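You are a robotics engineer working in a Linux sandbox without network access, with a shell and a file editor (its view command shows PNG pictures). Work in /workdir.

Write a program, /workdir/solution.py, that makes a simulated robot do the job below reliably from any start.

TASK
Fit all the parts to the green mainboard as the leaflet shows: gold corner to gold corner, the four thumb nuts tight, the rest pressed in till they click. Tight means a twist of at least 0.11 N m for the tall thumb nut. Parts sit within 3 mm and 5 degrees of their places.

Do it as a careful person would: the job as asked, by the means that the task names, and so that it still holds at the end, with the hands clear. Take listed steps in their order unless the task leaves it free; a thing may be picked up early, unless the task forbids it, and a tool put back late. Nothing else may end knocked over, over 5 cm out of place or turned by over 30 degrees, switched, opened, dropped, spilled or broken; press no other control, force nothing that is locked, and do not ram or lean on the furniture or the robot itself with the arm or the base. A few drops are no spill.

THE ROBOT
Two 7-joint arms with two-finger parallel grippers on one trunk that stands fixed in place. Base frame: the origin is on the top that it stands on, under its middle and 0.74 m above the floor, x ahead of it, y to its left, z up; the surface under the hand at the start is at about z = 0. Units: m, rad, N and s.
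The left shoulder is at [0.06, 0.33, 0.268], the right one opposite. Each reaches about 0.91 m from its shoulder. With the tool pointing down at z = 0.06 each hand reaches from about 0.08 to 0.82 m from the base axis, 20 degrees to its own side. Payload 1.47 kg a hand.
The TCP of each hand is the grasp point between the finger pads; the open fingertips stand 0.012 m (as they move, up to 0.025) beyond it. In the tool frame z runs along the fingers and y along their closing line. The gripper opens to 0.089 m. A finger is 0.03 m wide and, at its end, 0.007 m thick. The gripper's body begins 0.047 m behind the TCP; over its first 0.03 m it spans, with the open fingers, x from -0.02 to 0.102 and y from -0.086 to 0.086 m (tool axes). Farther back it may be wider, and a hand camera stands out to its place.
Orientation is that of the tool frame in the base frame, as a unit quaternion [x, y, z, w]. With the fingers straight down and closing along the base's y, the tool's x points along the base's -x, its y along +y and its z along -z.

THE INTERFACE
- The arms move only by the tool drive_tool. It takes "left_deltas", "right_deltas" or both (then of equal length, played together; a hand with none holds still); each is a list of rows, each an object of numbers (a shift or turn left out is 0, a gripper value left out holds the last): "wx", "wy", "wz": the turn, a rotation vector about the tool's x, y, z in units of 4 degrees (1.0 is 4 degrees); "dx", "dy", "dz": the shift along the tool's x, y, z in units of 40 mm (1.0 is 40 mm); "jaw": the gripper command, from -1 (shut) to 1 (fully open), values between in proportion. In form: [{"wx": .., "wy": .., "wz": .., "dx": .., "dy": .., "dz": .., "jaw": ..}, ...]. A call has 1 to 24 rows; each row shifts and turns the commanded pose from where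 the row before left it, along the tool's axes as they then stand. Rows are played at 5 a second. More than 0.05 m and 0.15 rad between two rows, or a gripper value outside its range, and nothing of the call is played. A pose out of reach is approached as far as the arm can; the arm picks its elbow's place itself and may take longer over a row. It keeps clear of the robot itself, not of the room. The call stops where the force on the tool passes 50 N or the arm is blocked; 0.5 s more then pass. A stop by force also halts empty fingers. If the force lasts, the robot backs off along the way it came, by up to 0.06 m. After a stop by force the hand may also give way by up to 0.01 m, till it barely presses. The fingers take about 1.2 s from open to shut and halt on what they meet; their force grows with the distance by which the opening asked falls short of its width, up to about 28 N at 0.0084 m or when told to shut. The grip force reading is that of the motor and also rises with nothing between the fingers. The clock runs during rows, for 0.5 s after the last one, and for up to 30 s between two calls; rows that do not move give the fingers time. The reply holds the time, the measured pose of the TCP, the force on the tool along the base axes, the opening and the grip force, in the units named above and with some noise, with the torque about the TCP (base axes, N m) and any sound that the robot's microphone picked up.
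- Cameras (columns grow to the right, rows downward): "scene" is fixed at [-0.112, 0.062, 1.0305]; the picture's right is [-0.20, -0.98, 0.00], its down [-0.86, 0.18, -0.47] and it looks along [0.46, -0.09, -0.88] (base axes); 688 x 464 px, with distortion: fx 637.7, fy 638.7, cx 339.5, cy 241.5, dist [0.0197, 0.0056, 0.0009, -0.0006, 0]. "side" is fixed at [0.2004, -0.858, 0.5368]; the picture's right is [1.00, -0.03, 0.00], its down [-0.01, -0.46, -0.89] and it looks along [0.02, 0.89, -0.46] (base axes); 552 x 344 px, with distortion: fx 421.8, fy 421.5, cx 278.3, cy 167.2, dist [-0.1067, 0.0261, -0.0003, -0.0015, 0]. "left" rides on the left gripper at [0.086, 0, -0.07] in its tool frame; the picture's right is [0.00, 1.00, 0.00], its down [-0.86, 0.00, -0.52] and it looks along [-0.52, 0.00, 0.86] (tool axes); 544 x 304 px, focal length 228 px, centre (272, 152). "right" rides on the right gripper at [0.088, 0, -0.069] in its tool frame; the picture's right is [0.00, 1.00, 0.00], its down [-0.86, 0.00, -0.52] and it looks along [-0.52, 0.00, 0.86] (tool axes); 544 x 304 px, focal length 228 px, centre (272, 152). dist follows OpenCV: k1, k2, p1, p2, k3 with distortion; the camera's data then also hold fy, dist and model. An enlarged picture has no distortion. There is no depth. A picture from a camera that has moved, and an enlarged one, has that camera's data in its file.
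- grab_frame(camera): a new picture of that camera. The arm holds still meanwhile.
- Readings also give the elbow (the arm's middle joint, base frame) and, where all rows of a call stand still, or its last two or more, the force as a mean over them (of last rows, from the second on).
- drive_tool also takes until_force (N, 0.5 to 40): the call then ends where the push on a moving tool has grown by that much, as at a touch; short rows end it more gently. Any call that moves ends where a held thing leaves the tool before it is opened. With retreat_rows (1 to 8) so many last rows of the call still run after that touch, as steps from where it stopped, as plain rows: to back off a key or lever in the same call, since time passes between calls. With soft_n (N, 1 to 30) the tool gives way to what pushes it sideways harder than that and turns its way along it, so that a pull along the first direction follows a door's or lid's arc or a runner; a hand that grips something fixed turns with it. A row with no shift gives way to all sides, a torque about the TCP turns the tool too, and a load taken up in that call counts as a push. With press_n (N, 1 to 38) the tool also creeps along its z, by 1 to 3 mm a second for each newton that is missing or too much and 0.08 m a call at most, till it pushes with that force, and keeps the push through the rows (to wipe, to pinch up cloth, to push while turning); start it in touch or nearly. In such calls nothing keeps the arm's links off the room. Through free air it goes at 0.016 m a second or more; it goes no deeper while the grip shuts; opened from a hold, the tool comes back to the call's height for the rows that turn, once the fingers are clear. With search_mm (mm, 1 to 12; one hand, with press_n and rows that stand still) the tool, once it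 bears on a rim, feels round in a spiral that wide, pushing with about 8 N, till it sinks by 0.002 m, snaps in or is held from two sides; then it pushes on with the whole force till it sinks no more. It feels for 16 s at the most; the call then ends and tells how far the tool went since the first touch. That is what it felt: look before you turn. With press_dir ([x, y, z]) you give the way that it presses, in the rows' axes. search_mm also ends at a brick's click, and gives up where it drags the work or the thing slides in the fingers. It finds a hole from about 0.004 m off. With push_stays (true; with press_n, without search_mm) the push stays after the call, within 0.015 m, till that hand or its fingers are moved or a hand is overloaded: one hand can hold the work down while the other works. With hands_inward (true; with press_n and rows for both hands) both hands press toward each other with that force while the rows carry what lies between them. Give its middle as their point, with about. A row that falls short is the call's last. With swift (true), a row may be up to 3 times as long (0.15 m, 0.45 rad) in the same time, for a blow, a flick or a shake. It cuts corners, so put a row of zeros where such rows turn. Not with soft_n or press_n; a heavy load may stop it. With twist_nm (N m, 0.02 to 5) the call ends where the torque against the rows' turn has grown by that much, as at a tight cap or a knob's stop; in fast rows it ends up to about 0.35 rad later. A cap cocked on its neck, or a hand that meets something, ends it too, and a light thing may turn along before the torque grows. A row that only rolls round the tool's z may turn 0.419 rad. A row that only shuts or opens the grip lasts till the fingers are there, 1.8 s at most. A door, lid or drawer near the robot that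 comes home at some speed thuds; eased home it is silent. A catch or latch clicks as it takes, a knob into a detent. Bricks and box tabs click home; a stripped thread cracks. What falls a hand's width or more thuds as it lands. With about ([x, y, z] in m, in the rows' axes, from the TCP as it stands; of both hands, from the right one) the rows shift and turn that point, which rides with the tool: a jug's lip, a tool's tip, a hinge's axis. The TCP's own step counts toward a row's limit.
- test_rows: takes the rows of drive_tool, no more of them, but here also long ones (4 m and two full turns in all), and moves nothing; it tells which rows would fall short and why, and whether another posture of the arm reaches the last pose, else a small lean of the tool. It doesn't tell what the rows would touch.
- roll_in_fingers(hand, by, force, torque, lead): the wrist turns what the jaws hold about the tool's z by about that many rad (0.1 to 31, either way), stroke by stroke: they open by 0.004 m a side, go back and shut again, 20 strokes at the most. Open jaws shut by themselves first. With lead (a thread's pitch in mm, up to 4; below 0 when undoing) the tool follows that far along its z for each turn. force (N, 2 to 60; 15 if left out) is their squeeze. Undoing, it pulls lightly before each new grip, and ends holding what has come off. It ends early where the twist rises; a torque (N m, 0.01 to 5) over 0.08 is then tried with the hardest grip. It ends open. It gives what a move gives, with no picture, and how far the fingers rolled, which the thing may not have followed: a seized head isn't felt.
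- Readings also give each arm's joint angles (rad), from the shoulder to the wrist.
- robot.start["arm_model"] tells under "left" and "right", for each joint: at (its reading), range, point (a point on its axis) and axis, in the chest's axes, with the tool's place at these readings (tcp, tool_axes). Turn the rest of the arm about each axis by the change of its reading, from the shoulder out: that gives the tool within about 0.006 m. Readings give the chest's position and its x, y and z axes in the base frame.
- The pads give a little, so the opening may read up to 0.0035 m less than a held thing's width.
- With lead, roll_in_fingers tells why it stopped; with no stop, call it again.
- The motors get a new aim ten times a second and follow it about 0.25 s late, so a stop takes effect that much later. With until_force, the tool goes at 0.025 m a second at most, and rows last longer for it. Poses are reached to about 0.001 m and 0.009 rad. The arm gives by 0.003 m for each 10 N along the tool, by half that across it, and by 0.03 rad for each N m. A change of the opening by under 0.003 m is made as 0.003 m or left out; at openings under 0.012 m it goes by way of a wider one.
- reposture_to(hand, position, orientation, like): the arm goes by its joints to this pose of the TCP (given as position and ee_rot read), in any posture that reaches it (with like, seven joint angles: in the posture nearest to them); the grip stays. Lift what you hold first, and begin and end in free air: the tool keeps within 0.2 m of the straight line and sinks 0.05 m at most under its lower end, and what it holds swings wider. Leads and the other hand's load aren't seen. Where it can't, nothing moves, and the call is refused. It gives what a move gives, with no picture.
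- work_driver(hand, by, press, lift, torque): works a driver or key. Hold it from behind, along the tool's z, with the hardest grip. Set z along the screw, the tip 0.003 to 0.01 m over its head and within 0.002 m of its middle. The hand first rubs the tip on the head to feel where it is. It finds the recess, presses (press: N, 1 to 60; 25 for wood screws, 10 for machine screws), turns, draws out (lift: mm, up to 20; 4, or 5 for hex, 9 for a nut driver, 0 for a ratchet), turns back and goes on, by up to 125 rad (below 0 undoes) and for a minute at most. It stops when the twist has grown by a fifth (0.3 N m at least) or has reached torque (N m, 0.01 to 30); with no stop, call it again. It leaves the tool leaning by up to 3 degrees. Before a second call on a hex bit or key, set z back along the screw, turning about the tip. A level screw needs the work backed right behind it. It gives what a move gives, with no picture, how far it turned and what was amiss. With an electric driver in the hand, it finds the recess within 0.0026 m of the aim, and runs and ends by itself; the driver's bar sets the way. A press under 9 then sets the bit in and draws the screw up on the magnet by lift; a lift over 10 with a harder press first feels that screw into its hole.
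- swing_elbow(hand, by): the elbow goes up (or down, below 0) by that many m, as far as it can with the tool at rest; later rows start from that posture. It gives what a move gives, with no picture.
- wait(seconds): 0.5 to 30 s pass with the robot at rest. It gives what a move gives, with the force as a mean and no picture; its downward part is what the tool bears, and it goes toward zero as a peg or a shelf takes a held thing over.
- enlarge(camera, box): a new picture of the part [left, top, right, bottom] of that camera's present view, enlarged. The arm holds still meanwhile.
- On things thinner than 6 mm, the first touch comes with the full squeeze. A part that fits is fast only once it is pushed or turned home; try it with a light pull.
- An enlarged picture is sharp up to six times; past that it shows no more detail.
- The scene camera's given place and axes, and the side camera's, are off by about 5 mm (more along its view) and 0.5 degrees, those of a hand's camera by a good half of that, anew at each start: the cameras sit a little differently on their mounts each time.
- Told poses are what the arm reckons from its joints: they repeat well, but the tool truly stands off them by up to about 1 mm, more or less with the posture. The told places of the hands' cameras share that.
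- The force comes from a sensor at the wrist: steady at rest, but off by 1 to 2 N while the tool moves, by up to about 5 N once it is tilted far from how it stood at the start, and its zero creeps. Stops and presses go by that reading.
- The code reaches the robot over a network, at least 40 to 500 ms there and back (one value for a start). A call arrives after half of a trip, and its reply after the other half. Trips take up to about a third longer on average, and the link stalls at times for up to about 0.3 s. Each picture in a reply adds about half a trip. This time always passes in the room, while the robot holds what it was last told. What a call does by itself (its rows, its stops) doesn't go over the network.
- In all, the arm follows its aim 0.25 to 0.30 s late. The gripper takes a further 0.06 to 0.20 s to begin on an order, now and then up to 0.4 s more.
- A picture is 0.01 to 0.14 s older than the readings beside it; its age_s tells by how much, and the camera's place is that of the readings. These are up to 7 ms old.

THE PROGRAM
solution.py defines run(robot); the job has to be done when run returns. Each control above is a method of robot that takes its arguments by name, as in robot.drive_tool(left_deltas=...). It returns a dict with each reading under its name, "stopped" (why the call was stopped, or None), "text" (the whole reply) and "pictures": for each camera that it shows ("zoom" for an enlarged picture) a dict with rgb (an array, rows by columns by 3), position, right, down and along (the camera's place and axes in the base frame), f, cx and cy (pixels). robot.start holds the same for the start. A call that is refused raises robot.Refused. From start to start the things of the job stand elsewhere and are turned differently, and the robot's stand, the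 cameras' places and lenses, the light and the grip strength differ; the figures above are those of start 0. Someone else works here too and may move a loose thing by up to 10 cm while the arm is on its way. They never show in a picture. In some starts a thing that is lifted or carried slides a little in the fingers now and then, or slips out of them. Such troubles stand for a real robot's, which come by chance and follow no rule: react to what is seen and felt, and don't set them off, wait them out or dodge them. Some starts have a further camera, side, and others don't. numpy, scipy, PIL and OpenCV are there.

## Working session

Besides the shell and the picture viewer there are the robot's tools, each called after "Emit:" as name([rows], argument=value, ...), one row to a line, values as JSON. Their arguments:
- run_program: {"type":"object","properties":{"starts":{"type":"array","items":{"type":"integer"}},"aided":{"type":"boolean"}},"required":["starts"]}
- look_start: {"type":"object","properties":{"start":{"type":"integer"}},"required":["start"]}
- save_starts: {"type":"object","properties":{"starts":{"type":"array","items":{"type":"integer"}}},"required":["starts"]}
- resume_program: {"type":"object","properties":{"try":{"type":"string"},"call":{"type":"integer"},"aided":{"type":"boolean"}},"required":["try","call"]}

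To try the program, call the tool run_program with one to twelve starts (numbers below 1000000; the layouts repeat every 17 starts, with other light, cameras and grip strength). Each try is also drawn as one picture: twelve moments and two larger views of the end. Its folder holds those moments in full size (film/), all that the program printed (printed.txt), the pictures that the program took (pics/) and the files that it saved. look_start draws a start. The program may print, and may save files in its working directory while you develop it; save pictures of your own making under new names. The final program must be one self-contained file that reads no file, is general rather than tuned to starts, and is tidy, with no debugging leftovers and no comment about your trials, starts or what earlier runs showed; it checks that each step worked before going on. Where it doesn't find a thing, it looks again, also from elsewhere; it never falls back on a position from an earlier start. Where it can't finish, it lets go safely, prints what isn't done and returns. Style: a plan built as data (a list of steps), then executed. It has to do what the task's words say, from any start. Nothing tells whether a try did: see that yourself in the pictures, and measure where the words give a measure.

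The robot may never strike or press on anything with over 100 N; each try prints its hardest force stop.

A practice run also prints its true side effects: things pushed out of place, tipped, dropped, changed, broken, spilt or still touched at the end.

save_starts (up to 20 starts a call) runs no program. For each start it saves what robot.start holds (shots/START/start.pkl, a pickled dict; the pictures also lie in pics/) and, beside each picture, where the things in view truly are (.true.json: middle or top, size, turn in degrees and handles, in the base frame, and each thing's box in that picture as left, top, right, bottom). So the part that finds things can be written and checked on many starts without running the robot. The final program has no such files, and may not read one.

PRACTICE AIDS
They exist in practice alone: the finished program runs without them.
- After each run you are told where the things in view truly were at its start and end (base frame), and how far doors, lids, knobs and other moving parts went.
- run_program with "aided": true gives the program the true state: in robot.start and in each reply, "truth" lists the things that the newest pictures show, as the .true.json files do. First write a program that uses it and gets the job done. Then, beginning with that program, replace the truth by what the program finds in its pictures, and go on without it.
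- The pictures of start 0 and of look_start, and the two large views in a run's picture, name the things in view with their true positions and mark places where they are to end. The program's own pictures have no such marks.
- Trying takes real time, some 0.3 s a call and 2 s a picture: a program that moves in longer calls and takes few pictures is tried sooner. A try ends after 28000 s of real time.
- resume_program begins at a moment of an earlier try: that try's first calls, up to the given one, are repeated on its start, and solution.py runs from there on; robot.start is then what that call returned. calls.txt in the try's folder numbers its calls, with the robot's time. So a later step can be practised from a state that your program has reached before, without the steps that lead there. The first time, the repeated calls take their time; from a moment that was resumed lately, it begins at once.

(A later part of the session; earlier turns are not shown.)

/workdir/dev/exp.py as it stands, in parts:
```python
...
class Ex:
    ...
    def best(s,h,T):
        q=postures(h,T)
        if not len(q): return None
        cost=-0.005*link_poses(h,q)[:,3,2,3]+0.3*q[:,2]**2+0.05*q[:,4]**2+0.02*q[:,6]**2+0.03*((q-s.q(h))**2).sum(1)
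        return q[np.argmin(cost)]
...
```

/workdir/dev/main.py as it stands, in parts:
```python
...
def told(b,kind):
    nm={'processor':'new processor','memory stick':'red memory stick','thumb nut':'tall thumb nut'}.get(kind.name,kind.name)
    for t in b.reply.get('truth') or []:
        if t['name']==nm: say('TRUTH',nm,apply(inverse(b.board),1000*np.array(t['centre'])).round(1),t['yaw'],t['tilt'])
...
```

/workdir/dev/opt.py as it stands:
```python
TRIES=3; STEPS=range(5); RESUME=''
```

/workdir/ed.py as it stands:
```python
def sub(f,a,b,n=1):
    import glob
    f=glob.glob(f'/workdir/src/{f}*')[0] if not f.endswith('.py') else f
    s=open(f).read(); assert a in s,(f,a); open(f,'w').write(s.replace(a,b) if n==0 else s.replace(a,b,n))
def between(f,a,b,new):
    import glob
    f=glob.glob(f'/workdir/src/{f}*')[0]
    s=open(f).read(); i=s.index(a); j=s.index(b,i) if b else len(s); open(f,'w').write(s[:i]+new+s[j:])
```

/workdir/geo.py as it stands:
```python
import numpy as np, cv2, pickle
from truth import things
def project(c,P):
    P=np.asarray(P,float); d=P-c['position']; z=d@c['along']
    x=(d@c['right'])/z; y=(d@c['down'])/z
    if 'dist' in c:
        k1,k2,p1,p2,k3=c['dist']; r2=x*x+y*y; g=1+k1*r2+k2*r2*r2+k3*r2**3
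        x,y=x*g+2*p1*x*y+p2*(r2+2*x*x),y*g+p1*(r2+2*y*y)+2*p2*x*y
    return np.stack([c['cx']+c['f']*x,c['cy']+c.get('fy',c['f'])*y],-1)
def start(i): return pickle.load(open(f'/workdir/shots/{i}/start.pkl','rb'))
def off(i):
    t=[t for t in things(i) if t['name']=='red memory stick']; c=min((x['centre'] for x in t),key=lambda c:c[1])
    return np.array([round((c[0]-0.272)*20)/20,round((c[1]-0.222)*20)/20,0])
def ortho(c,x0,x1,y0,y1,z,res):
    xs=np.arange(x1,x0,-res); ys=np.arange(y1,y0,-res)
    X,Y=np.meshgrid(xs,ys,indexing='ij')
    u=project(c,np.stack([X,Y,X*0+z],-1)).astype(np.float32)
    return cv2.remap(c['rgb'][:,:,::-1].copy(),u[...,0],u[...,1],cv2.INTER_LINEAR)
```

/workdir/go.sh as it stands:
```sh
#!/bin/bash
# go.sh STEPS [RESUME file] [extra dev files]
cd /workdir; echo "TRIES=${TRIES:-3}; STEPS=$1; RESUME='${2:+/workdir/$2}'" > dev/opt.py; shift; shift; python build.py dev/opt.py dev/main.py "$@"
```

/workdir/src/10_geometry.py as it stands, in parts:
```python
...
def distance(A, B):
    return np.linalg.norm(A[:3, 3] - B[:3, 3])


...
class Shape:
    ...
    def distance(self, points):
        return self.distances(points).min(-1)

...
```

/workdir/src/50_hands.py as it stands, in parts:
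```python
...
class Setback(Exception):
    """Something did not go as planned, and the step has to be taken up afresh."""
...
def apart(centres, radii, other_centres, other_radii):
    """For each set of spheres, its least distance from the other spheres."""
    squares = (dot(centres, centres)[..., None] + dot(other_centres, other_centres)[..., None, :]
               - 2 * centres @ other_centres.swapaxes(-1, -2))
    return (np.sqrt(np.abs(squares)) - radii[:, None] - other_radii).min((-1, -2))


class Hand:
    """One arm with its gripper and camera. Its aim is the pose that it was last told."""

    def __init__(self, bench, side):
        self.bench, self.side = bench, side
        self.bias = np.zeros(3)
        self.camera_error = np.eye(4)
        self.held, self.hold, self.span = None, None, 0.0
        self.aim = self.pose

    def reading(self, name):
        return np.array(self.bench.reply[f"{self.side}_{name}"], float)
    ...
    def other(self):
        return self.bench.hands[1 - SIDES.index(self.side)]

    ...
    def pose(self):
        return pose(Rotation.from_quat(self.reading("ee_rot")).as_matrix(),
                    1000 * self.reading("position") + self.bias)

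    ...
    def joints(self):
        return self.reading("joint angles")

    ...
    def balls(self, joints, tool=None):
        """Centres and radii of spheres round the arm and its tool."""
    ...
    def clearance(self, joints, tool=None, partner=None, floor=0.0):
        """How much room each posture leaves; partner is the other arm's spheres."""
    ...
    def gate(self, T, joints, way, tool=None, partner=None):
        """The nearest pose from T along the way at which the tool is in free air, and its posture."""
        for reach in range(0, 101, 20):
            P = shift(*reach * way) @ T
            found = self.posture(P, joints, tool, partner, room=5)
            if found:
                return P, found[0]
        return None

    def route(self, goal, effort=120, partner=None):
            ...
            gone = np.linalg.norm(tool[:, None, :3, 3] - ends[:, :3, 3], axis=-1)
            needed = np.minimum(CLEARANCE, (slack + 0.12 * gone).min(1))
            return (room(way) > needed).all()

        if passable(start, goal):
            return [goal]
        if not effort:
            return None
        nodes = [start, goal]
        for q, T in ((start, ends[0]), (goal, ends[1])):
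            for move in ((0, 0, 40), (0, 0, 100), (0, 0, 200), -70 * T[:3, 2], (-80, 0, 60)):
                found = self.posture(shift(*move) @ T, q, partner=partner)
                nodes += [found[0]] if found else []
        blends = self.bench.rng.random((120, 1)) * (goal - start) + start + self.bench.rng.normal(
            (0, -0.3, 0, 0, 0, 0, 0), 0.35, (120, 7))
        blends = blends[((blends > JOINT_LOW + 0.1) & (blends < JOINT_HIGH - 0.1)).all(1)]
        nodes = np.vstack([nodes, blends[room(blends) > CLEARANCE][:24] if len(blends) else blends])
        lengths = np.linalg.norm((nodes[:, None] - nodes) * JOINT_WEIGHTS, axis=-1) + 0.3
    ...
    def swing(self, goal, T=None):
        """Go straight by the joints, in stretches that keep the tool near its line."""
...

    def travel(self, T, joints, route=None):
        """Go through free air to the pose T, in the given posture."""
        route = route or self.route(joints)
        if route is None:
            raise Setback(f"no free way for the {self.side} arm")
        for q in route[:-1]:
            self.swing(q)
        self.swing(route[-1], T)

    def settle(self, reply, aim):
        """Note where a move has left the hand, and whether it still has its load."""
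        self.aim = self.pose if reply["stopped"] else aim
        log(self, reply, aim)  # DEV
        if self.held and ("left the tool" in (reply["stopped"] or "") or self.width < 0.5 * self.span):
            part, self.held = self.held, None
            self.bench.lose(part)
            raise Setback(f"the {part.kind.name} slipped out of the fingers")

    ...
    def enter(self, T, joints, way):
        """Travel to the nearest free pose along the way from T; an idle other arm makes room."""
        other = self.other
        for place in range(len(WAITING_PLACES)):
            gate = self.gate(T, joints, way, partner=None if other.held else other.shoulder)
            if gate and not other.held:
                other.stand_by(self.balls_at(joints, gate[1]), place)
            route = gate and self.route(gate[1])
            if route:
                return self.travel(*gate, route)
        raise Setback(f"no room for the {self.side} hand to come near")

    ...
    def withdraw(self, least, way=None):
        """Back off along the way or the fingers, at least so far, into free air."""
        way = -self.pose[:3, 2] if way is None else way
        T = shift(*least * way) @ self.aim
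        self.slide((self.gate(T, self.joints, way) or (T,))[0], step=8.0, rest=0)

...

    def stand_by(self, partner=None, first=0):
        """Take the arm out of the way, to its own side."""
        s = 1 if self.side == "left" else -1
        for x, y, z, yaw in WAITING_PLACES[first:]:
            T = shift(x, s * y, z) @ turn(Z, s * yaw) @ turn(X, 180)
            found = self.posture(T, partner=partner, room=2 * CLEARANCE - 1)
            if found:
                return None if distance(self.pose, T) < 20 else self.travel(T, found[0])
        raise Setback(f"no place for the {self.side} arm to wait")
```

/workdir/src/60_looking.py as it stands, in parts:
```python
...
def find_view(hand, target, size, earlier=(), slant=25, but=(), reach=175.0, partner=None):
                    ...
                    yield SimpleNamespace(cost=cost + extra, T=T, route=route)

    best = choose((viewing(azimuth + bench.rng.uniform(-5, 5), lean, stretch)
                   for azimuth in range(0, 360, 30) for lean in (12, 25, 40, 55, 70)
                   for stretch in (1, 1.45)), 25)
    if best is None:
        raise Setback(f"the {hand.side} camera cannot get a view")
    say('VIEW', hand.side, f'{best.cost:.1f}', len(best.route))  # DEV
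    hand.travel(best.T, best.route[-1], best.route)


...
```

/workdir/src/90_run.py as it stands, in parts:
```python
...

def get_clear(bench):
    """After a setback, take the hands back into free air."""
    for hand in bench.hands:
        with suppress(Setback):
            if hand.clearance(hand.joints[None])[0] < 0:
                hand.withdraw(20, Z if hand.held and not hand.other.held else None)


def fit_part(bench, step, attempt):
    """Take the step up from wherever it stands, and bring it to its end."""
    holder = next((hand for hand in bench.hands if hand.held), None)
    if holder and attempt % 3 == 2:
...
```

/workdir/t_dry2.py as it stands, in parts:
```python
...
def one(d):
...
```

```bash
cd /workdir && cat t_dry2.py fake.py lib.py lg.sh ed.py; ls runs
```

```text
"""dry run of the manipulation with perfect vision: t_dry2.py 'runs/014*' [step indices]"""
exec(open('fake.py').read())
import traceback,io,contextlib
fit=lambda shape,T,*a,**k:T
judge=lambda *a,**k:(.9,.9,.9)
polish=lambda shape,T,*a,**k:(.9,T)
pinpoint=lambda *a,**k:.9
SPAN=[0]; _close=close_on
def close_on(hand,part,g):
    SPAN[0]=g.span; _close(hand,part,g); SPAN[0]=0
    hand.hold=inverse(g.G)
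class F2(Fake):
    def drive_tool(s,**k):
        h=[h for h in BB[0].hands if h.side+'_deltas' in k][0]; rows=k[h.side+'_deltas']; stop=None; text=''
        if 'jaw' in rows[0]:
            s.w[h.side]=max((rows[0]['jaw']+1)*44.5,SPAN[0] if rows[0]['jaw']==-1 else 0); s.t+=1.5; return s.rep()
        T=shift(*-h.bias)@h.aim; uf=k.get('until_force',0)
        for r in rows:
            T=T@step_pose(np.array([r.get(n,0) for n in ('dx','dy','dz','wx','wy','wz')])*[40,40,40,*np.radians([4,4,4])]); s.t+=.2
        if uf>10: return s.rep(stopped='touch',text='heard: snap')
        if uf==6: T[2,3]+=6; stop='touch'
        if uf==5: T[2,3]+=8; stop='touch'
        if uf==3: T[2,3]+=7; stop='touch'
        q=postures(h.side,T,720,0.02)
        if not len(q): raise s.Refused('reach')
        s.q[h.side]=q[((q-s.q[h.side])**2).sum(1).argmin()]
        return s.rep(stopped=stop)
    def roll_in_fingers(s,**k): s.t+=100; return s.rep(stopped='the twist at the wrist rose to the torque asked for')
def one(d):
    st=int(d.split('start')[1]); r=F2(st%17); s=pickle.load(open(glob.glob(d+'/*_end.pkl')[0],'rb'))
    for h in SIDES: r.q[h]=np.array(s['reply'][h+'_joint angles'])
    r.start.update(r.rep(pictures=r.start['pictures'])); b=restore(s,r)
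    for h in b.hands: h.aim=h.pose
    out=[]; global say
    def say(*a):
        if a[0] in('PICK','TAKE','SETBACK','MEET') or a[0]=='VIEW' and float(a[2])>4.5: msg.append(' '.join(map(str,a)).replace("'",''))
    for i,step in enumerate(PLAN):
        msg=[]; t=time.process_time(); t0=r.t
        if len(sys.argv)>2 and str(i) not in sys.argv[2:]:
            p=b.loose(step.kind)[0]; p.step=step; p.pose=seats(b,step)[0]; continue
        try:
            with contextlib.redirect_stdout(io.StringIO()): ok=persevere(b,lambda a:fit_part(b,step,a))
        except Exception: return out+[traceback.format_exc()[-900:]]
        t=time.process_time()-t
        if not ok or t>12 or any('SETB' in m for m in msg) or os.environ.get('ALL'): out.append(f'{st%17:2} {i} {step.kind.name[:6]} {"ok" if ok else "FAILED"} cpu{t:.0f} sim{r.t-t0:.0f} '+' | '.join(msg)[:420])
        if not ok:
            for h in b.hands: h.held=None
            p=([p for p in b.parts if p.step is step]+b.loose(step.kind))[0]; p.step=step; p.pose=seats(b,step)[0]
    return out+[f'{st%17} sim {r.t:.0f} calls {r.n}']
if __name__=='__main__':
    from multiprocessing import Pool
    for r in Pool(2).imap(one,sorted(glob.glob(sys.argv[1]))): print('\n'.join(r))
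"""kinematic stand-in for the robot, for dry runs"""
exec(open("/workdir/lib.py").read())
class Fake:
    class Refused(Exception): pass
    def __init__(s,st):
        s.start=dict(geo.start(st)); s.start['truth']=truth.things(st); s.q={h:np.array(s.start[h+'_joint angles']) for h in SIDES}; s.w={h:88.7 for h in SIDES}; s.t=0; s.n=0
    def rep(s,**k):
        r=dict(stopped=None,text='',clock=s.t,truth=s.start['truth'],pictures={}); s.n+=1
        for h in SIDES:
            T=link_poses(h,s.q[h])[6]; r.update({h+'_position':T[:3,3]/1000,h+'_ee_rot':Rotation.from_matrix(T[:3,:3]).as_quat(),h+'_joint angles':s.q[h],h+'_grip_width':s.w[h]/1000,h+'_wrist_force':[0,0,0]})
        r.update(k); return r
    def reposture_to(s,hand,position,orientation,like):
        s.t+=1.2+np.abs(s.q[hand]-like).max()*1.5; s.q[hand]=np.array(like); return s.rep()
    def drive_tool(s,**k):
        for h in SIDES:
            if h+'_deltas' in k:
                T=link_poses(h,s.q[h])[6]
                for r in k[h+'_deltas']:
                    T=T@step_pose(np.array([r.get(n,0) for n in ('dx','dy','dz','wx','wy','wz')])*[40,40,40,*np.radians([4,4,4])]); s.t+=.2
                    if 'jaw' in r: s.w[h]=(r['jaw']+1)*44.5
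                q=postures(h,T,720,0.02); s.q[h]=q[((q-s.q[h])**2).sum(1).argmin()]
        return s.rep()
    def enlarge(s,camera,box):
        c=dict(s.start['pictures'][camera])
        if camera in SIDES:
            T=link_poses(camera,s.q[camera])[6]@LENS; c.update(position=T[:3,3]/1000,right=T[:3,0],down=T[:3,1],along=T[:3,2])
        return s.rep(pictures={'zoom':c})
import glob,pickle,os,sys,time
os.environ.setdefault('OMP_NUM_THREADS','1'); os.environ.setdefault('OPENBLAS_NUM_THREADS','1')
os.environ.setdefault('LOGF','/workdir/v/log.txt')
_fs=sorted(glob.glob('/workdir/src/*.py'))
for _f in _fs[:2]+['/workdir/dev/devlog.py']+_fs[2:]: exec(compile(open(_f).read(),_f,'exec'))
cv2.setNumThreads(1)
from mont import mont
import geo,truth
DUMP[0]=False
WB=np.array([[0,1,0],[-1,0,0],[0,0,1.]])
def boardof(st): return pose(WB,geo.off(st%17)*1000+[320,60,0])
def overlay(v,items,gamma=0.75,r=10):
    im=np.ascontiguousarray((255*(v.rgb[:,:,::-1]/255)**gamma).astype(np.uint8))
    for it in items:
        sh,T=it[:2]; col=it[2] if len(it)>2 else (0,0,255)
        pp,t,w=sh.outline(apply(inverse(T),v.eye),it[3] if len(it)>3 else 500)
        for p in v.project(apply(T,pp)):
            if np.abs(p).max()<2000: cv2.circle(im,(int(p[0]*16),int(p[1]*16)),r,col,-1,cv2.LINE_AA,4)
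    return im
def crop(v,P,size,out=150):
    s=v.scale(P); k=out/(size*s); c=v.project(P)
    M=np.array([[k,0,out/2-k*c[0]],[0,k,out/2-k*c[1]]]); rgb=cv2.warpAffine(cv2.GaussianBlur(v.rgb,(0,0),max(.3/k,.1)),M,(out,out),flags=cv2.INTER_CUBIC)
    cc=M@np.r_[v.c,1]; return View(rgb,v.T,v.f*k,*cc)
def label(im,t,y=11): cv2.putText(im,t,(1,y),0,.4,(0,255,255)); return im
def ldv(f):
    d=pickle.load(open(f,'rb')); v=View(d['rgb'] if 'rgb' in d else cv2.imdecode(d['jpg'],1),d['T'],d['f'],*d['c']); v.d=d; v.name=os.path.basename(f)[:-4]
    if 'screens' in d: v.screens=[(Shape(s),T) for s,T in d['screens']]
    else: v.screens=[(fingers(w) if d['tool'] is not None and distance(P,d['tool'])<1 else gripper(w),P) for w,P in d['hands']]
    return v
def data(st,pat,run='01[12]'): return [ldv(f) for f in sorted(glob.glob(f'/workdir/runs/{run}_start{st}/*_{pat}.pkl'))]
def pic(d,n): return ldv(glob.glob(f'{d}/{n:03d}_*.pkl')[0])
def tiles_of(st):
    hs,B,C=pickle.load(open('/workdir/cal.pkl','rb'))[st]; vs=data(st,'whole')+data(st,'tile')
    for v in vs: v.T=C@v.T
    return B,vs
def restore(s,robot=None):
    class R: start={**s['reply'],'pictures':None}
    b=Bench(robot or R); BB[0]=b; b.camera_error=s['camera_error']
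    b.furnish(s['board'],(LEAFLET,s['leaflet'][0]) if s['leaflet'] else (LEAFLET_ROOM,s['board']))
    b.parts=[Part(KINDS[k],T,None if i is None else PLAN[i]) for k,T,i in s['parts']]
    for h,d in zip(b.hands,s['hands']):
        h.__dict__.update(d); h.held=None if d['held'] is None else b.parts[d['held']]
    return b
TN={'processor':'new processor','memory stick':'red memory stick','thumb nut':'tall thumb nut'}
#!/bin/bash
# lg.sh run_start from [to]   compact log between step marks
sed -n "/===== $2 /,/===== ${3:-end} /p" /workdir/runs/${1%_*}_start${1#*_}/log.txt | sed 's/ q \[[^]]*\]//; s/  */ /g; s/\[ /[/g; s/ \]/]/g; s/array//g; s/stopped in row [0-9]* ([a-z]* hand)://; s/|[0-9]*\]/]/' | grep -v ' VIEW ' | cut -c1-${W:-200}
def sub(f,a,b,n=1):
    import glob
    f=glob.glob(f'/workdir/src/{f}*')[0] if not f.endswith('.py') else f
    s=open(f).read(); assert a in s,(f,a); open(f,'w').write(s.replace(a,b) if n==0 else s.replace(a,b,n))
def between(f,a,b,new):
    import glob
    f=glob.glob(f'/workdir/src/{f}*')[0]
    s=open(f).read(); i=s.index(a); j=s.index(b,i) if b else len(s); open(f,'w').write(s[:i]+new+s[j:])
002_start14
003_start14
004_start14
005_start14
006_start0
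006_start1
006_start14
006_start6
007_start1
007_start10
007_start11
007_start13
007_start14
007_start3
008_start14
009_start1
009_start10
009_start14
009_start16
009_start3
010_start10
011_start17
011_start18
011_start19
011_start20
011_start21
011_start22
011_start23
011_start24
011_start25
012_start26
012_start27
012_start28
012_start29
012_start30
012_start31
012_start32
012_start33
013_start34
014_start37
014_start40
014_start42
014_start44
014_start45
014_start46
014_start47
014_start50
015_start11
015_start13
016_start11
016_start13
```

```bash
cd /workdir && time ALL=1 python t_dry2.py 'runs/014*45' 16 17 2>&1 | cut -c1-200 | tail -50
```

```text
11 16 graphi ok cpu3 sim72 PICK left c5.3 [Site, Sharing] tilt 11/90 62.0 [74.0, 72.0] [36. -5. 31.] | TAKE c1.1 tilt 0 15.0 [ 1.5  0.  44.4] | MEET 3.0 [201.5  19.5 121.6] r[36.6 36.4 96.1]
11 17 networ ok cpu10 sim73 PICK left c7.8 [Site, Sharing] tilt 43/90 43.9 [50.9, 53.9] [-26.     2.    29.45] | TAKE c0.9 tilt 0 10.0 [ 4.8  0.  35.8] | MEET 2.6 [195.9  23.9 215. ] r[ 8.2 46.2 38.1]
11 sim 145 calls 86
real	0m13.414s
user	0m12.741s
sys	0m0.430s
```

```bash
cd /workdir && cat > /tmp/e.py <<'EOF'
from ed import *
sub('50','''            if found:
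                return None if distance(self.pose, T) < 20 else self.travel(T, found[0])
        raise Setback(f"no place for the {self.side} arm to wait")''','''            if found and distance(self.pose, T) < 20:
                return
            route = found and self.route(found[0])
            if route:
                return self.travel(T, route)
        raise Setback(f"no free way for the {self.side} arm to a place where it can wait")''')
between('50','    def travel(','    def settle(','''    def travel(self, T, route):
        """Go through free air along the route, which ends at the pose T."""
        self.trail = [self.joints, *route, *self.trail][:8]
        for q in route[:-1]:
            self.swing(q)
        self.swing(route[-1], T)

''')
sub('50','return self.travel(*gate, route)','return self.travel(gate[0], route)')
sub('60','hand.travel(best.T, best.route[-1], best.route)','hand.travel(best.T, best.route)')
sub('50','''        self.aim = self.pose

    def reading''','''        self.aim, self.trail = self.pose, []

    def reading''')
sub('50','''Its aim is the pose that it was last told."""''','''

    Its aim is the pose that it was last told; its trail are the postures that it came by.
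    """''')
sub('50','camera. \n','camera.\n')
sub('50','        nodes = [start, goal]\n','        nodes = [start, goal] + [q for q in self.trail if np.abs(q - start).max() > 0.1]\n')
sub('90','''                hand.withdraw(20, Z if hand.held and not hand.other.held else None)
''','''                hand.withdraw(20, Z if hand.held and not hand.other.held else None)
    for hand in 2 * bench.hands * wholly:
        with suppress(Setback):
            if not hand.held:
                hand.stand_by()
''')
sub('90','''def get_clear(bench):
    """After a setback, take the hands back into free air."""''','''def get_clear(bench, wholly):
    """After a setback, take the hands back into free air, or wholly out of the way."""''')
sub('90','get_clear(bench)','get_clear(bench, attempt > 0)')
EOF
PYTHONPATH=. python /tmp/e.py && grep -n "travel(" src/* && python t_dry2.py 'runs/014*4[56]' 8 12 16 17 2>&1 | cut -c1-200 | tail; ./go.sh '[8,9,12,13,14,15,16,17]' ''; free -m
```

```text
src/50_hands.py:254:    def travel(self, T, route):
src/50_hands.py:298:                return self.travel(gate[0], route)
src/50_hands.py:328:                return self.travel(T, route)
src/60_looking.py:65:    hand.travel(best.T, best.route)
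11 17 networ ok cpu11 sim77 SETBACK no free way for the right arm to a place where it can wait 0 | PICK left c8.1 [Site, Sharing] tilt 43/90 43.9 [50.9, 53.9] [-26.     2.    29.45] | TAKE c0.9 tilt 0
11 sim 284 calls 167
12 17 networ ok cpu14 sim138 SETBACK no free way for the right arm to a place where it can wait 0 | PICK left c8.8 [Site] tilt 1/90 51.4 [63.4] [-20.4  -3.   25.7] | SETBACK the network card had to be
12 sim 313 calls 180
2523 lines
               total        used        free      shared  buff/cache   available
Mem:            3984         358        3548          13         302        3626
Swap:              0           0           0
```

```bash
cd /workdir && cat > /tmp/d.py <<'EOF'
import sys
sys.argv=['x','runs/014*46','8','12','16','17']
src=open('t_dry2.py').read().split("if __name__")[0]
exec(src)
_sb=Hand.stand_by
def sb(self,partner=None,first=0):
    try: return _sb(self,partner,first)
    except Setback:
        print('STUCK',self.side,self.joints.round(2),self.pose[:3,3].round(),'clear',self.clearance(self.joints[None]),'other',self.other.pose[:3,3].round(),self.other.joints.round(2),file=sys.stderr)
        c,r=self.balls(self.joints); print('apart',apart(c,r,*self.other.balls(self.other.joints)),[ (q.round(1),self.clearance(q[None])) for q in self.trail[:4]],file=sys.stderr)
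        raise
Hand.stand_by=sb
print(one('runs/014_start46'))
EOF
python /tmp/d.py 2>&1 | cut -c1-900
```

```text
STUCK right [ 1.84 -0.08 -0.86  2.33 -0.08  0.86 -0.53] [296.  20. 156.] clear [5.55] other [384. -60. 208.] [0.76 0.76 0.06 1.02 0.14 2.   0.29]
apart 5.554770504686829 [(array([ 1.1,  0.9,  0.1,  1.1, -0.1,  1.2, -0.4]), array([-69.93])), (array([ 1.7, -0.2, -0.7,  2.2, -0.1,  1. , -0.5]), array([-30.83])), (array([ 1.8, -0. , -0.8,  2.4, -0. ,  0.8, -0.6]), array([15.82])), (array([-0.8, -0.6, -0.2,  2.1, -0.1,  1.6,  0.2]), array([28.]))]
['12 17 networ ok cpu15 sim138 SETBACK no free way for the right arm to a place where it can wait 0 | PICK left c8.8 [Site] tilt 1/90 51.4 [63.4] [-20.4  -3.   25.7] | SETBACK the network card had to be moved to a place with more room 0 | PICK left c8.2 [Site, Sharing] tilt 15/90 43.9 [55.9, 53.9] [-29.2   -1.    29.45] | TAKE c0.9 tilt 0 10.0 [ 8.   0.  32.5] | MEET 2.9 [149.   80.7 126.5] r[34.5 34.6 73.3]', '12 sim 313 calls 180']
```

```bash
cd /workdir && cat > /tmp/e.py <<'EOF'
from ed import *
sub('50','''    def stand_by(self, partner=None, first=0):
        """Take the arm out of the way, to its own side."""''','''    def stand_by(self, partner=None, first=0, insist=True):
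        """Take the arm out of the way, to its own side; if need be, an idle other arm goes first."""''')
sub('50','''                return self.travel(T, route)
        raise''','''                return self.travel(T, route)
        if insist and not self.other.held:
            self.other.stand_by(insist=False)
            return self.stand_by(partner, first, False)
        raise''')
sub('90','2 * bench.hands * wholly','bench.hands * wholly')
EOF
PYTHONPATH=. python /tmp/e.py && python t_dry2.py 'runs/014*4[56]' 8 12 16 17 2>&1 | cut -c1-200 | tail; ./go.sh '[8,9,12,13,14,15,16,17]' ''
```

```text
11 sim 285 calls 166
12 17 networ ok cpu14 sim125 PICK left c8.7 [Site] tilt 1/90 51.4 [63.4] [-20.4  -3.   25.7] | SETBACK the network card had to be moved to a place with more room 0 | PICK left c7.8 [Site, Sharing] til
12 sim 301 calls 180
2526 lines
```

Emit:
run_program(starts=[1,2,4,5,7,9], aided=true)

```text
start 1: the program ran to its end; ended at 1288 s after 720 calls; force stops 0; side effects: rig boot is still touched; picture: runs/017_start1/film.png
truly, at the start (base frame, m): copper heat sink middle [0.265, -0.088, 0.027], turned -90.0 degrees; new processor middle [0.24, 0.399, 0.024], turned -90.0 degrees; tall thumb nut middle [0.167, -0.025, 0.009], turned -179.0 degrees; tall thumb nut middle [0.147, -0.152, 0.01], turned -8.0 degrees; tall thumb nut middle [0.153, -0.199, 0.009], turned 102.0 degrees; tall thumb nut middle [0.181, -0.095, 0.009], turned 68.0 degrees; red memory stick middle [0.272, 0.272, 0.028], turned -90.0 degrees; red memory stick middle [0.272, 0.3, 0.028], turned -90.0 degrees; red memory stick middle [0.272, 0.328, 0.028], turned -90.0 degrees; red memory stick middle [0.272, 0.356, 0.028], turned -90.0 degrees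; graphics card middle [0.373, 0.34, 0.047], turned -90.0 degrees; network card middle [0.435, 0.412, 0.02], turned 112.0 degrees; narrow heat sink middle [0.34, -0.069, 0.016], turned -77.0 degrees; blue heat sink middle [0.345, -0.164, 0.02], turned -90.0 degrees; boot module middle [0.405, -0.064, 0.031], turned -90.0 degrees; security module middle [0.44, -0.07, 0.015], turned -14.0 degrees
truly, at the end (base frame, m): copper heat sink middle [0.265, -0.088, 0.027], turned -90.0 degrees; new processor middle [0.24, 0.399, 0.024], turned -90.0 degrees; tall thumb nut middle [0.167, -0.025, 0.009], turned -179.0 degrees; tall thumb nut middle [0.147, -0.152, 0.01], turned -8.0 degrees; tall thumb nut middle [0.153, -0.199, 0.009], turned 102.0 degrees; tall thumb nut middle [0.181, -0.095, 0.009], turned 68.0 degrees; red memory stick middle [0.282, 0.142, 0.045], turned -90.0 degrees; red memory stick middle [0.282, 0.166, 0.045], turned -90.0 degrees; red memory stick middle [0.272, 0.328, 0.028], turned -90.0 degrees; red memory stick middle [0.272, 0.356, 0.028], turned -90.0 degrees; graphics card middle [0.373, 0.34, 0.047], turned -90.0 degrees; network card middle [0.435, 0.412, 0.02], turned 112.0 degrees; narrow heat sink middle [0.34, -0.069, 0.016], turned -77.0 degrees; blue heat sink middle [0.345, -0.164, 0.02], turned -90.0 degrees; boot module middle [0.188, -0.596, 0.36], turned 25.0 degrees; security module middle [0.159, 0.073, 0.016], turned 88.0 degrees
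setback: the robot refused reposture_to: it found no way there; nothing moved
setback: the security module does not go in
setback: the security module does not go in
setback: the security module does not go in
setback: no free way for the left arm to a place where it can wait
setback: the beeper does not go in
setback: the robot refused reposture_to: it found no way there; nothing moved
setback: the robot refused reposture_to: it found no way there; nothing moved
setback: the boot module does not go in
setback: the boot module does not go in
setback: the boot module does not go in
setback: the robot refused reposture_to: it found no way there; nothing moved
setback: the robot refused reposture_to: it found no way there; nothing moved
setback: the robot refused reposture_to: it found no way there; nothing moved
setback: the boot module does not go in
setback: the boot module does not go in
setback: the robot refused reposture_to: it found no way there; nothing moved
setback: no free way for the left arm to a place where it can wait
setback: no free way for the left arm to a place where it can wait
setback: no free way for the left arm to a place where it can wait
setback: the boot module does not go in
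setback: the boot module does not go in
setback: the robot refused reposture_to: it found no way there; nothing moved
setback: the robot refused reposture_to: it found no way there; nothing moved
setback: the robot refused reposture_to: it found no way there; nothing moved
setback: the robot refused reposture_to: it found no way there; nothing moved
failed [12, 14, 15, 16, 17] clock 1287.4 cpu 111

start 2: the program ran to its end; ended at 992 s after 624 calls; force stops 0; side effects: none; picture: runs/017_start2/film.png
truly, at the start (base frame, m): copper heat sink middle [0.215, -0.138, 0.027], turned -90.0 degrees; new processor middle [0.19, 0.349, 0.024], turned -90.0 degrees; tall thumb nut middle [0.097, -0.117, 0.009], turned -67.0 degrees; tall thumb nut middle [0.258, -0.253, 0.02], turned 160.0 degrees; tall thumb nut middle [0.215, -0.245, 0.02], turned 165.0 degrees; tall thumb nut middle [0.112, -0.155, 0.009], turned 63.0 degrees; red memory stick middle [0.222, 0.222, 0.028], turned -90.0 degrees; red memory stick middle [0.222, 0.25, 0.028], turned -90.0 degrees; red memory stick middle [0.222, 0.278, 0.028], turned -90.0 degrees; red memory stick middle [0.222, 0.306, 0.028], turned -90.0 degrees; graphics card middle [0.323, 0.29, 0.047], turned -90.0 degrees; network card middle [0.398, 0.349, 0.02], turned -64.0 degrees; narrow heat sink middle [0.295, -0.134, 0.021], turned -90.0 degrees; blue heat sink middle [0.405, -0.216, 0.017], turned -30.0 degrees; boot module middle [0.355, -0.114, 0.031], turned -90.0 degrees; security module middle [0.326, -0.194, 0.015], turned -80.0 degrees
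truly, at the end (base frame, m): copper heat sink middle [0.215, -0.136, 0.027], turned -88.0 degrees; new processor middle [0.19, 0.349, 0.024], turned -90.0 degrees; tall thumb nut middle [0.097, -0.117, 0.009], turned -67.0 degrees; tall thumb nut middle [0.257, -0.253, 0.02], turned 162.0 degrees; tall thumb nut middle [0.215, -0.245, 0.02], turned 165.0 degrees; tall thumb nut middle [0.112, -0.155, 0.009], turned 63.0 degrees; red memory stick middle [0.232, 0.092, 0.045], turned -90.0 degrees; red memory stick middle [0.232, 0.116, 0.045], turned -90.0 degrees; red memory stick middle [0.222, 0.278, 0.028], turned -90.0 degrees; red memory stick middle [0.222, 0.306, 0.028], turned -90.0 degrees; graphics card middle [0.249, 0.246, 0.041], turned -180.0 degrees; network card middle [0.241, -0.186, 0.035], turned 176.0 degrees; narrow heat sink middle [0.293, -0.126, 0.021], turned -90.0 degrees; blue heat sink middle [0.408, -0.216, 0.016], turned -27.0 degrees; boot module middle [0.228, 0.342, 0.015], turned -90.0 degrees; security module middle [0.294, -0.186, 0.015], turned -92.0 degrees
setback: the security module had to be moved to a place with more room
setback: the robot refused reposture_to: it found no way there; nothing moved
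setback: the security module does not go in
setback: the beeper has turned in the fingers
setback: the beeper does not go in
setback: the fingers did not get round the beeper
setback: the boot module does not go in
setback: the boot module does not go in
setback: the boot module does not go in
setback: the graphics card does not go in
setback: the graphics card does not go in
setback: the graphics card is not where it was seen
setback: the robot refused reposture_to: it found no way there; nothing moved
setback: the robot refused reposture_to: it found no way there; nothing moved
setback: the network card is not where it was seen
failed [12, 14, 15, 16, 17] clock 991.7 cpu 116

start 4: the program ran to its end; ended at 1061 s after 695 calls; force stops 0; side effects: none; picture: runs/017_start4/film.png
truly, at the start (base frame, m): copper heat sink middle [0.265, -0.088, 0.027], turned -90.0 degrees; new processor middle [0.24, 0.399, 0.024], turned -90.0 degrees; tall thumb nut middle [0.172, -0.133, 0.009], turned 35.0 degrees; tall thumb nut middle [0.161, -0.235, 0.009], turned -146.0 degrees; tall thumb nut middle [0.149, -0.002, 0.009], turned 23.0 degrees; tall thumb nut middle [0.15, -0.083, 0.009], turned -9.0 degrees; red memory stick middle [0.272, 0.272, 0.028], turned -90.0 degrees; red memory stick middle [0.272, 0.3, 0.028], turned -90.0 degrees; red memory stick middle [0.272, 0.328, 0.028], turned -90.0 degrees; red memory stick middle [0.272, 0.356, 0.028], turned -90.0 degrees; graphics card middle [0.373, 0.34, 0.047], turned -90.0 degrees; network card middle [0.421, 0.336, 0.042], turned -90.0 degrees; narrow heat sink middle [0.374, -0.084, 0.016], turned -94.0 degrees; blue heat sink middle [0.458, -0.134, 0.016], turned 25.0 degrees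; boot module middle [0.405, -0.064, 0.031], turned -90.0 degrees; security module middle [0.452, -0.084, 0.012], turned 118.0 degrees
truly, at the end (base frame, m): copper heat sink middle [0.265, -0.088, 0.027], turned -90.0 degrees; new processor middle [0.24, 0.399, 0.024], turned -90.0 degrees; tall thumb nut middle [0.172, -0.133, 0.009], turned 35.0 degrees; tall thumb nut middle [0.161, -0.235, 0.009], turned -146.0 degrees; tall thumb nut middle [0.149, -0.002, 0.009], turned 23.0 degrees; tall thumb nut middle [0.15, -0.083, 0.009], turned -9.0 degrees; red memory stick middle [0.282, 0.142, 0.045], turned -90.0 degrees; red memory stick middle [0.282, 0.166, 0.045], turned -90.0 degrees; red memory stick middle [0.272, 0.328, 0.028], turned -90.0 degrees; red memory stick middle [0.272, 0.356, 0.028], turned -90.0 degrees; graphics card middle [0.32, -0.126, 0.037], turned -115.0 degrees; network card middle [0.389, 0.027, 0.059], turned -90.0 degrees; narrow heat sink middle [0.38, -0.085, 0.016], turned -102.0 degrees; blue heat sink middle [0.46, -0.134, 0.016], turned 22.0 degrees; boot module middle [0.158, 0.144, 0.02], turned -89.0 degrees; security module middle [0.157, 0.072, 0.016], turned 89.0 degrees
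setback: the robot refused reposture_to: it found no way there; nothing moved
setback: the security module had to be moved to a place with more room
setback: the security module does not go in
setback: the security module does not go in
setback: the beeper does not go in
setback: the beeper has been put down, to be taken anew
setback: no room for the right hand to come near
setback: the boot module does not go in
setback: the boot module does not go in
setback: the boot module does not go in
setback: the graphics card does not go in
setback: the graphics card does not go in
setback: the graphics card is not where it was seen
failed [12, 14, 15, 16] clock 1060.9 cpu 133

start 5: the program ran to its end; ended at 1211 s after 703 calls; force stops 0; side effects: none; picture: runs/017_start5/film.png
truly, at the start (base frame, m): copper heat sink middle [0.215, -0.138, 0.027], turned -90.0 degrees; new processor middle [0.19, 0.349, 0.024], turned -90.0 degrees; tall thumb nut middle [0.135, -0.128, 0.013], turned 148.0 degrees; tall thumb nut middle [0.117, -0.242, 0.009], turned -2.0 degrees; tall thumb nut middle [0.195, -0.229, 0.02], turned -147.0 degrees; tall thumb nut middle [0.125, -0.194, 0.009], turned 49.0 degrees; red memory stick middle [0.222, 0.222, 0.028], turned -90.0 degrees; red memory stick middle [0.222, 0.25, 0.028], turned -90.0 degrees; red memory stick middle [0.222, 0.278, 0.028], turned -90.0 degrees; red memory stick middle [0.222, 0.306, 0.028], turned -90.0 degrees; graphics card middle [0.323, 0.29, 0.047], turned -90.0 degrees; network card middle [0.371, 0.286, 0.042], turned -90.0 degrees; narrow heat sink middle [0.3, -0.216, 0.016], turned 63.0 degrees; blue heat sink middle [0.405, -0.2, 0.017], turned -50.0 degrees; boot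 module middle [0.355, -0.114, 0.031], turned -90.0 degrees; security module middle [0.326, -0.108, 0.015], turned -159.0 degrees
truly, at the end (base frame, m): copper heat sink middle [0.215, -0.138, 0.027], turned -90.0 degrees; new processor middle [0.19, 0.349, 0.024], turned -90.0 degrees; tall thumb nut middle [0.133, -0.13, 0.013], turned -157.0 degrees; tall thumb nut middle [0.117, -0.242, 0.009], turned -2.0 degrees; tall thumb nut middle [0.187, -0.234, 0.019], turned -123.0 degrees; tall thumb nut middle [0.125, -0.194, 0.009], turned 49.0 degrees; red memory stick middle [0.232, 0.092, 0.045], turned -90.0 degrees; red memory stick middle [0.223, 0.231, 0.021], turned 83.0 degrees; red memory stick middle [0.222, 0.278, 0.028], turned -90.0 degrees; red memory stick middle [0.222, 0.306, 0.028], turned -90.0 degrees; graphics card middle [0.265, -0.258, 0.029], turned 15.0 degrees; network card middle [0.339, -0.023, 0.059], turned -90.0 degrees; narrow heat sink middle [0.3, -0.216, 0.016], turned 63.0 degrees; blue heat sink middle [0.407, -0.199, 0.016], turned -51.0 degrees; boot module middle [0.298, -0.175, 0.022], turned 73.0 degrees; security module middle [0.313, -0.151, 0.026], turned -92.0 degrees
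setback: the robot refused reposture_to: it found no way there; nothing moved
setback: the robot refused reposture_to: it found no way there; nothing moved
setback: the robot refused reposture_to: it found no way there; nothing moved
setback: the robot refused reposture_to: it found no way there; nothing moved
setback: the robot refused reposture_to: it found no way there; nothing moved
setback: the robot refused reposture_to: it found no way there; nothing moved
setback: the memory stick slipped out of the fingers
setback: the security module had to be moved to a place with more room
setback: the security module does not go in
setback: the beeper had to be moved to a place with more room
setback: the beeper does not go in
setback: the beeper does not go in
setback: the boot module slipped out of the fingers
setback: the boot module does not go in
setback: the boot module does not go in
setback: the graphics card does not go in
setback: the graphics card does not go in
setback: the graphics card is not where it was seen
failed [9, 12, 14, 15, 16] clock 1210.8 cpu 147

start 7: the program ran to its end; ended at 957 s after 523 calls; force stops 0; side effects: none; picture: runs/017_start7/film.png
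truly, at the start (base frame, m): copper heat sink middle [0.265, -0.088, 0.027], turned -90.0 degrees; new processor middle [0.24, 0.399, 0.024], turned -90.0 degrees; tall thumb nut middle [0.248, -0.233, 0.013], turned -122.0 degrees; tall thumb nut middle [0.163, -0.12, 0.009], turned 128.0 degrees; tall thumb nut middle [0.192, -0.232, 0.009], turned -171.0 degrees; tall thumb nut middle [0.168, -0.015, 0.009], turned 133.0 degrees; red memory stick middle [0.272, 0.272, 0.028], turned -90.0 degrees; red memory stick middle [0.272, 0.3, 0.028], turned -90.0 degrees; red memory stick middle [0.272, 0.328, 0.028], turned -90.0 degrees; red memory stick middle [0.272, 0.356, 0.028], turned -90.0 degrees; graphics card middle [0.373, 0.34, 0.047], turned -90.0 degrees; network card middle [0.421, 0.336, 0.042], turned -90.0 degrees; narrow heat sink middle [0.359, -0.12, 0.016], turned 31.0 degrees; blue heat sink middle [0.456, -0.099, 0.015], turned 90.0 degrees; boot module middle [0.405, -0.064, 0.031], turned -90.0 degrees; security module middle [0.372, -0.196, 0.015], turned -65.0 degrees
truly, at the end (base frame, m): copper heat sink middle [0.265, -0.088, 0.027], turned -90.0 degrees; new processor middle [0.24, 0.399, 0.024], turned -90.0 degrees; tall thumb nut middle [0.248, -0.236, 0.012], turned -123.0 degrees; tall thumb nut middle [0.172, -0.114, 0.009], turned -108.0 degrees; tall thumb nut middle [0.192, -0.232, 0.009], turned -171.0 degrees; tall thumb nut middle [0.168, -0.015, 0.009], turned 133.0 degrees; red memory stick middle [0.282, 0.142, 0.045], turned -90.0 degrees; red memory stick middle [0.282, 0.166, 0.045], turned -90.0 degrees; red memory stick middle [0.272, 0.328, 0.028], turned -90.0 degrees; red memory stick middle [0.272,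 0.356, 0.028], turned -90.0 degrees; graphics card middle [0.156, -0.14, 0.023], turned 174.0 degrees; network card middle [0.389, 0.027, 0.059], turned -90.0 degrees; narrow heat sink middle [0.359, -0.12, 0.016], turned 31.0 degrees; blue heat sink middle [0.457, -0.099, 0.015], turned 90.0 degrees; boot module middle [0.145, 0.179, 0.005], turned -90.0 degrees; security module middle [0.377, -0.196, 0.015], turned -70.0 degrees
setback: the fingers did not get round the security module
setback: the fingers did not get round the security module
setback: the fingers did not get round the security module
setback: the beeper had to be moved to a place with more room
setback: no room for the right hand to come near
setback: the robot refused reposture_to: it found no way there; nothing moved
setback: the boot module does not go in
setback: the boot module does not go in
setback: the boot module does not go in
setback: the graphics card does not go in
setback: the graphics card does not go in
setback: no free way for the right arm to a place where it can wait
failed [12, 14, 15, 16] clock 957.1 cpu 142

start 9: the program ran to its end; ended at 1276 s after 817 calls; force stops 0; side effects: none; picture: runs/017_start9/film.png
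truly, at the start (base frame, m): copper heat sink middle [0.215, -0.138, 0.027], turned -90.0 degrees; new processor middle [0.19, 0.349, 0.024], turned -90.0 degrees; tall thumb nut middle [0.229, -0.215, 0.02], turned -104.0 degrees; tall thumb nut middle [0.121, -0.185, 0.009], turned -54.0 degrees; tall thumb nut middle [0.138, -0.23, 0.02], turned -109.0 degrees; tall thumb nut middle [0.092, -0.141, 0.009], turned 8.0 degrees; red memory stick middle [0.222, 0.222, 0.028], turned -90.0 degrees; red memory stick middle [0.222, 0.25, 0.028], turned -90.0 degrees; red memory stick middle [0.222, 0.278, 0.028], turned -90.0 degrees; red memory stick middle [0.222, 0.306, 0.028], turned -90.0 degrees; graphics card middle [0.324, 0.29, 0.047], turned -90.0 degrees; network card middle [0.371, 0.286, 0.042], turned -90.0 degrees; narrow heat sink middle [0.409, -0.134, 0.012], turned -61.0 degrees; blue heat sink middle [0.295, -0.214, 0.02], turned -90.0 degrees; boot module middle [0.355, -0.114, 0.031], turned -90.0 degrees; security module middle [0.316, -0.114, 0.015], turned 29.0 degrees
truly, at the end (base frame, m): copper heat sink middle [0.215, -0.138, 0.027], turned -90.0 degrees; new processor middle [0.19, 0.349, 0.024], turned -90.0 degrees; tall thumb nut middle [0.226, -0.225, 0.019], turned -110.0 degrees; tall thumb nut middle [0.118, -0.185, 0.01], turned -142.0 degrees; tall thumb nut middle [0.103, -0.27, 0.01], turned 47.0 degrees; tall thumb nut middle [0.092, -0.141, 0.009], turned 8.0 degrees; red memory stick middle [0.222, 0.222, 0.028], turned -90.0 degrees; red memory stick middle [0.232, 0.092, 0.045], turned -90.0 degrees; red memory stick middle [0.232, 0.116, 0.045], turned -90.0 degrees; red memory stick middle [0.222, 0.306, 0.028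], turned -90.0 degrees; graphics card middle [0.214, -0.221, 0.048], turned 180.0 degrees; network card middle [0.339, -0.024, 0.059], turned -90.0 degrees; narrow heat sink middle [0.412, -0.134, 0.012], turned -65.0 degrees; blue heat sink middle [0.295, -0.214, 0.02], turned -90.0 degrees; boot module middle [0.312, -0.151, 0.03], turned -91.0 degrees; security module middle [0.331, -0.153, 0.015], turned 92.0 degrees
setback: the security module does not go in
setback: the security module does not go in
setback: the security module slipped out of the fingers
setback: the beeper does not go in
setback: the beeper does not go in
setback: the beeper is not where it was seen
setback: the boot module does not go in
setback: the boot module does not go in
setback: the boot module does not go in
setback: the graphics card does not go in
setback: the graphics card does not go in
setback: the graphics card does not go in
setback: the robot refused reposture_to: it found no way there; nothing moved
setback: the robot refused reposture_to: it found no way there; nothing moved
setback: the robot refused reposture_to: it found no way there; nothing moved
setback: the graphics card does not go in
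setback: the graphics card does not go in
failed [12, 14, 15, 16] clock 1275.8 cpu 134
```

```bash
cd /workdir; for s in 1 2 4 5 7 9; do echo "== $s"; grep -E "=====|DOWN|PICK|TAKE|CHECK|PRESSED" runs/017_start$s/log.txt | sed 's/  */ /g; s/\[ /[/g; s/ \]/]/g; s/|[0-9]*\]/]/' | awk '/DOWN/{n++; if(n>2) next} !/DOWN/{n=0} {print}' | cut -c1-130 | head -70; break; done
```

```text
== 1
[149] ===== 8 clock 148.6 pic 30
[168] PICK right c1.0 ['Site', 'Site'] tilt 1/0 6.8 [18.8, 15.8] [0. 0. 19.5]
[203] DOWN [0.43 1.17 0.28] [-33.4 -37.8 30.2] r[0. -0.2 -0.2] 5.899999999999999
[215] CHECK memory stick 0.78 [-33.2 -38. 29.2] r[0.2 0.8 0.2] [0.25 0.18 0.9] True 39
[215] ===== 9 clock 214.6 pic 39
[229] PICK right c1.4 ['Site', 'Site'] tilt 1/0 6.8 [18.8, 15.8] [0. 0. 27.]
[267] DOWN [0.3 2.33 0.4] [-57.3 -37.9 31.3] r[0.1 0.1 -0.4] 5.899999999999999
[279] CHECK memory stick 0.76 [-57.1 -38.2 29.3] r[-0.1 0.5 -0.1] [0.2 0.29 0.47] True 48
[279] ===== 12 clock 279.4 pic 48
[289] PICK right c4.8 ['Site', 'Sharing'] tilt 1/90 18.7 [30.7, 28.7] [0. -2. -0.2]
[307] TAKE c0.6 tilt 0 9.6 [1.87 0. 19.]
[355] DOWN [0.24 7.37 0.23] [50.8 97.2 36.2] r[0.1 -0.3 179.9] 6.900000000000002
[363] DOWN [1.1 7.97 0.33] [51.8 96.2 36.8] r[-0.2 0.5 180.] 6.900000000000002
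[474] PICK right c1.4 ['Site', 'Site'] tilt 1/0 9.6 [21.6, 18.6] [0. 0. 19.]
[520] DOWN [0.4 9.01 0.14] [51.4 97. 37.8] r[0.1 0.1 -179.9] 6.900000000000002
[527] DOWN [0.35 8.61 0.2] [51.3 96.8 37.4] r[-0.3 0.1 -180.] 6.900000000000002
[576] ===== 13 clock 575.8 pic 100
[583] PICK right c0.6 ['Site', 'Site'] tilt 0/0 9.0 [21.0, 18.0] [0. 0. 31.8]
[618] DOWN [0.06 6.2 0.35] [4.9 94. 35.] r[0.4 0.2 179.8] 9.900000000000002
[629] CHECK licence key 0.65 [5.2 93.4 29.1] r[-0.2 -1.3 -178.9] [0.66 0.28 1.4] True 109
[629] ===== 14 clock 629.1 pic 109
[642] PICK right c9.0 ['Site'] tilt 21/90 22.0 [29.0] [2. 12. 11.]
[669] TAKE c2.6 tilt 15 16.0 [-12.8 0. 4.]
[725] DOWN [0.24 6.81 0.09] [-99.8 94.1 35.6] r[-0.1 0. -0.] 6.900000000000002
[732] DOWN [0.32 6.72 0.3] [-99.7 94.2 35.5] r[0.2 0.1 0.2] 6.900000000000002
[788] ===== 15 clock 788.1 pic 130
[804] PICK right c0.6 ['Site', 'Site'] tilt 4/0 9.0 [21.0, 18.0] [0. 0. 26.2]
[839] DOWN [0.31 7.41 0.23] [-100.1 55.7 36.2] r[0.1 -0.1 179.8] 6.900000000000002
[846] DOWN [0.16 7.22 0.3] [-100.1 55.9 36.] r[0.2 -0.1 -179.7] 6.900000000000002
[960] PICK right c1.2 ['Site', 'Site'] tilt 2/0 25.8 [37.8, 34.8] [0. 0. 29.4]
[1003] DOWN [0.29 7.14 0.19] [-100. 56.3 35.9] r[-0.2 0.1 -0.1] 6.900000000000002
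[1010] DOWN [0.22 6.89 0.23] [-100.1 55.8 35.7] r[0.1 -0.1 0.2] 6.900000000000002
[1044] ===== 16 clock 1044.0 pic 178
[1062] DOWN [0.16 6.14 0.21] [37.1 26.8 35.1] r[-0. -0. -0.2] 7.5
[1070] DOWN [0.57 6.01 0.38] [36.4 27.1 35.] r[0.1 -0.2 0.3] 7.5
[1164] ===== 17 clock 1164.3 pic 206
[1180] DOWN [0.38 6.48 0.03] [75.2 64.3 35.5] r[0. 0. 0.] 7.399999999999999
[1188] DOWN [0.41 7.64 0.43] [74.7 63.7 36.6] r[-0.3 -0.3 -0.1] 7.399999999999999
[1278] ===== end clock 1278.2 pic 234
```

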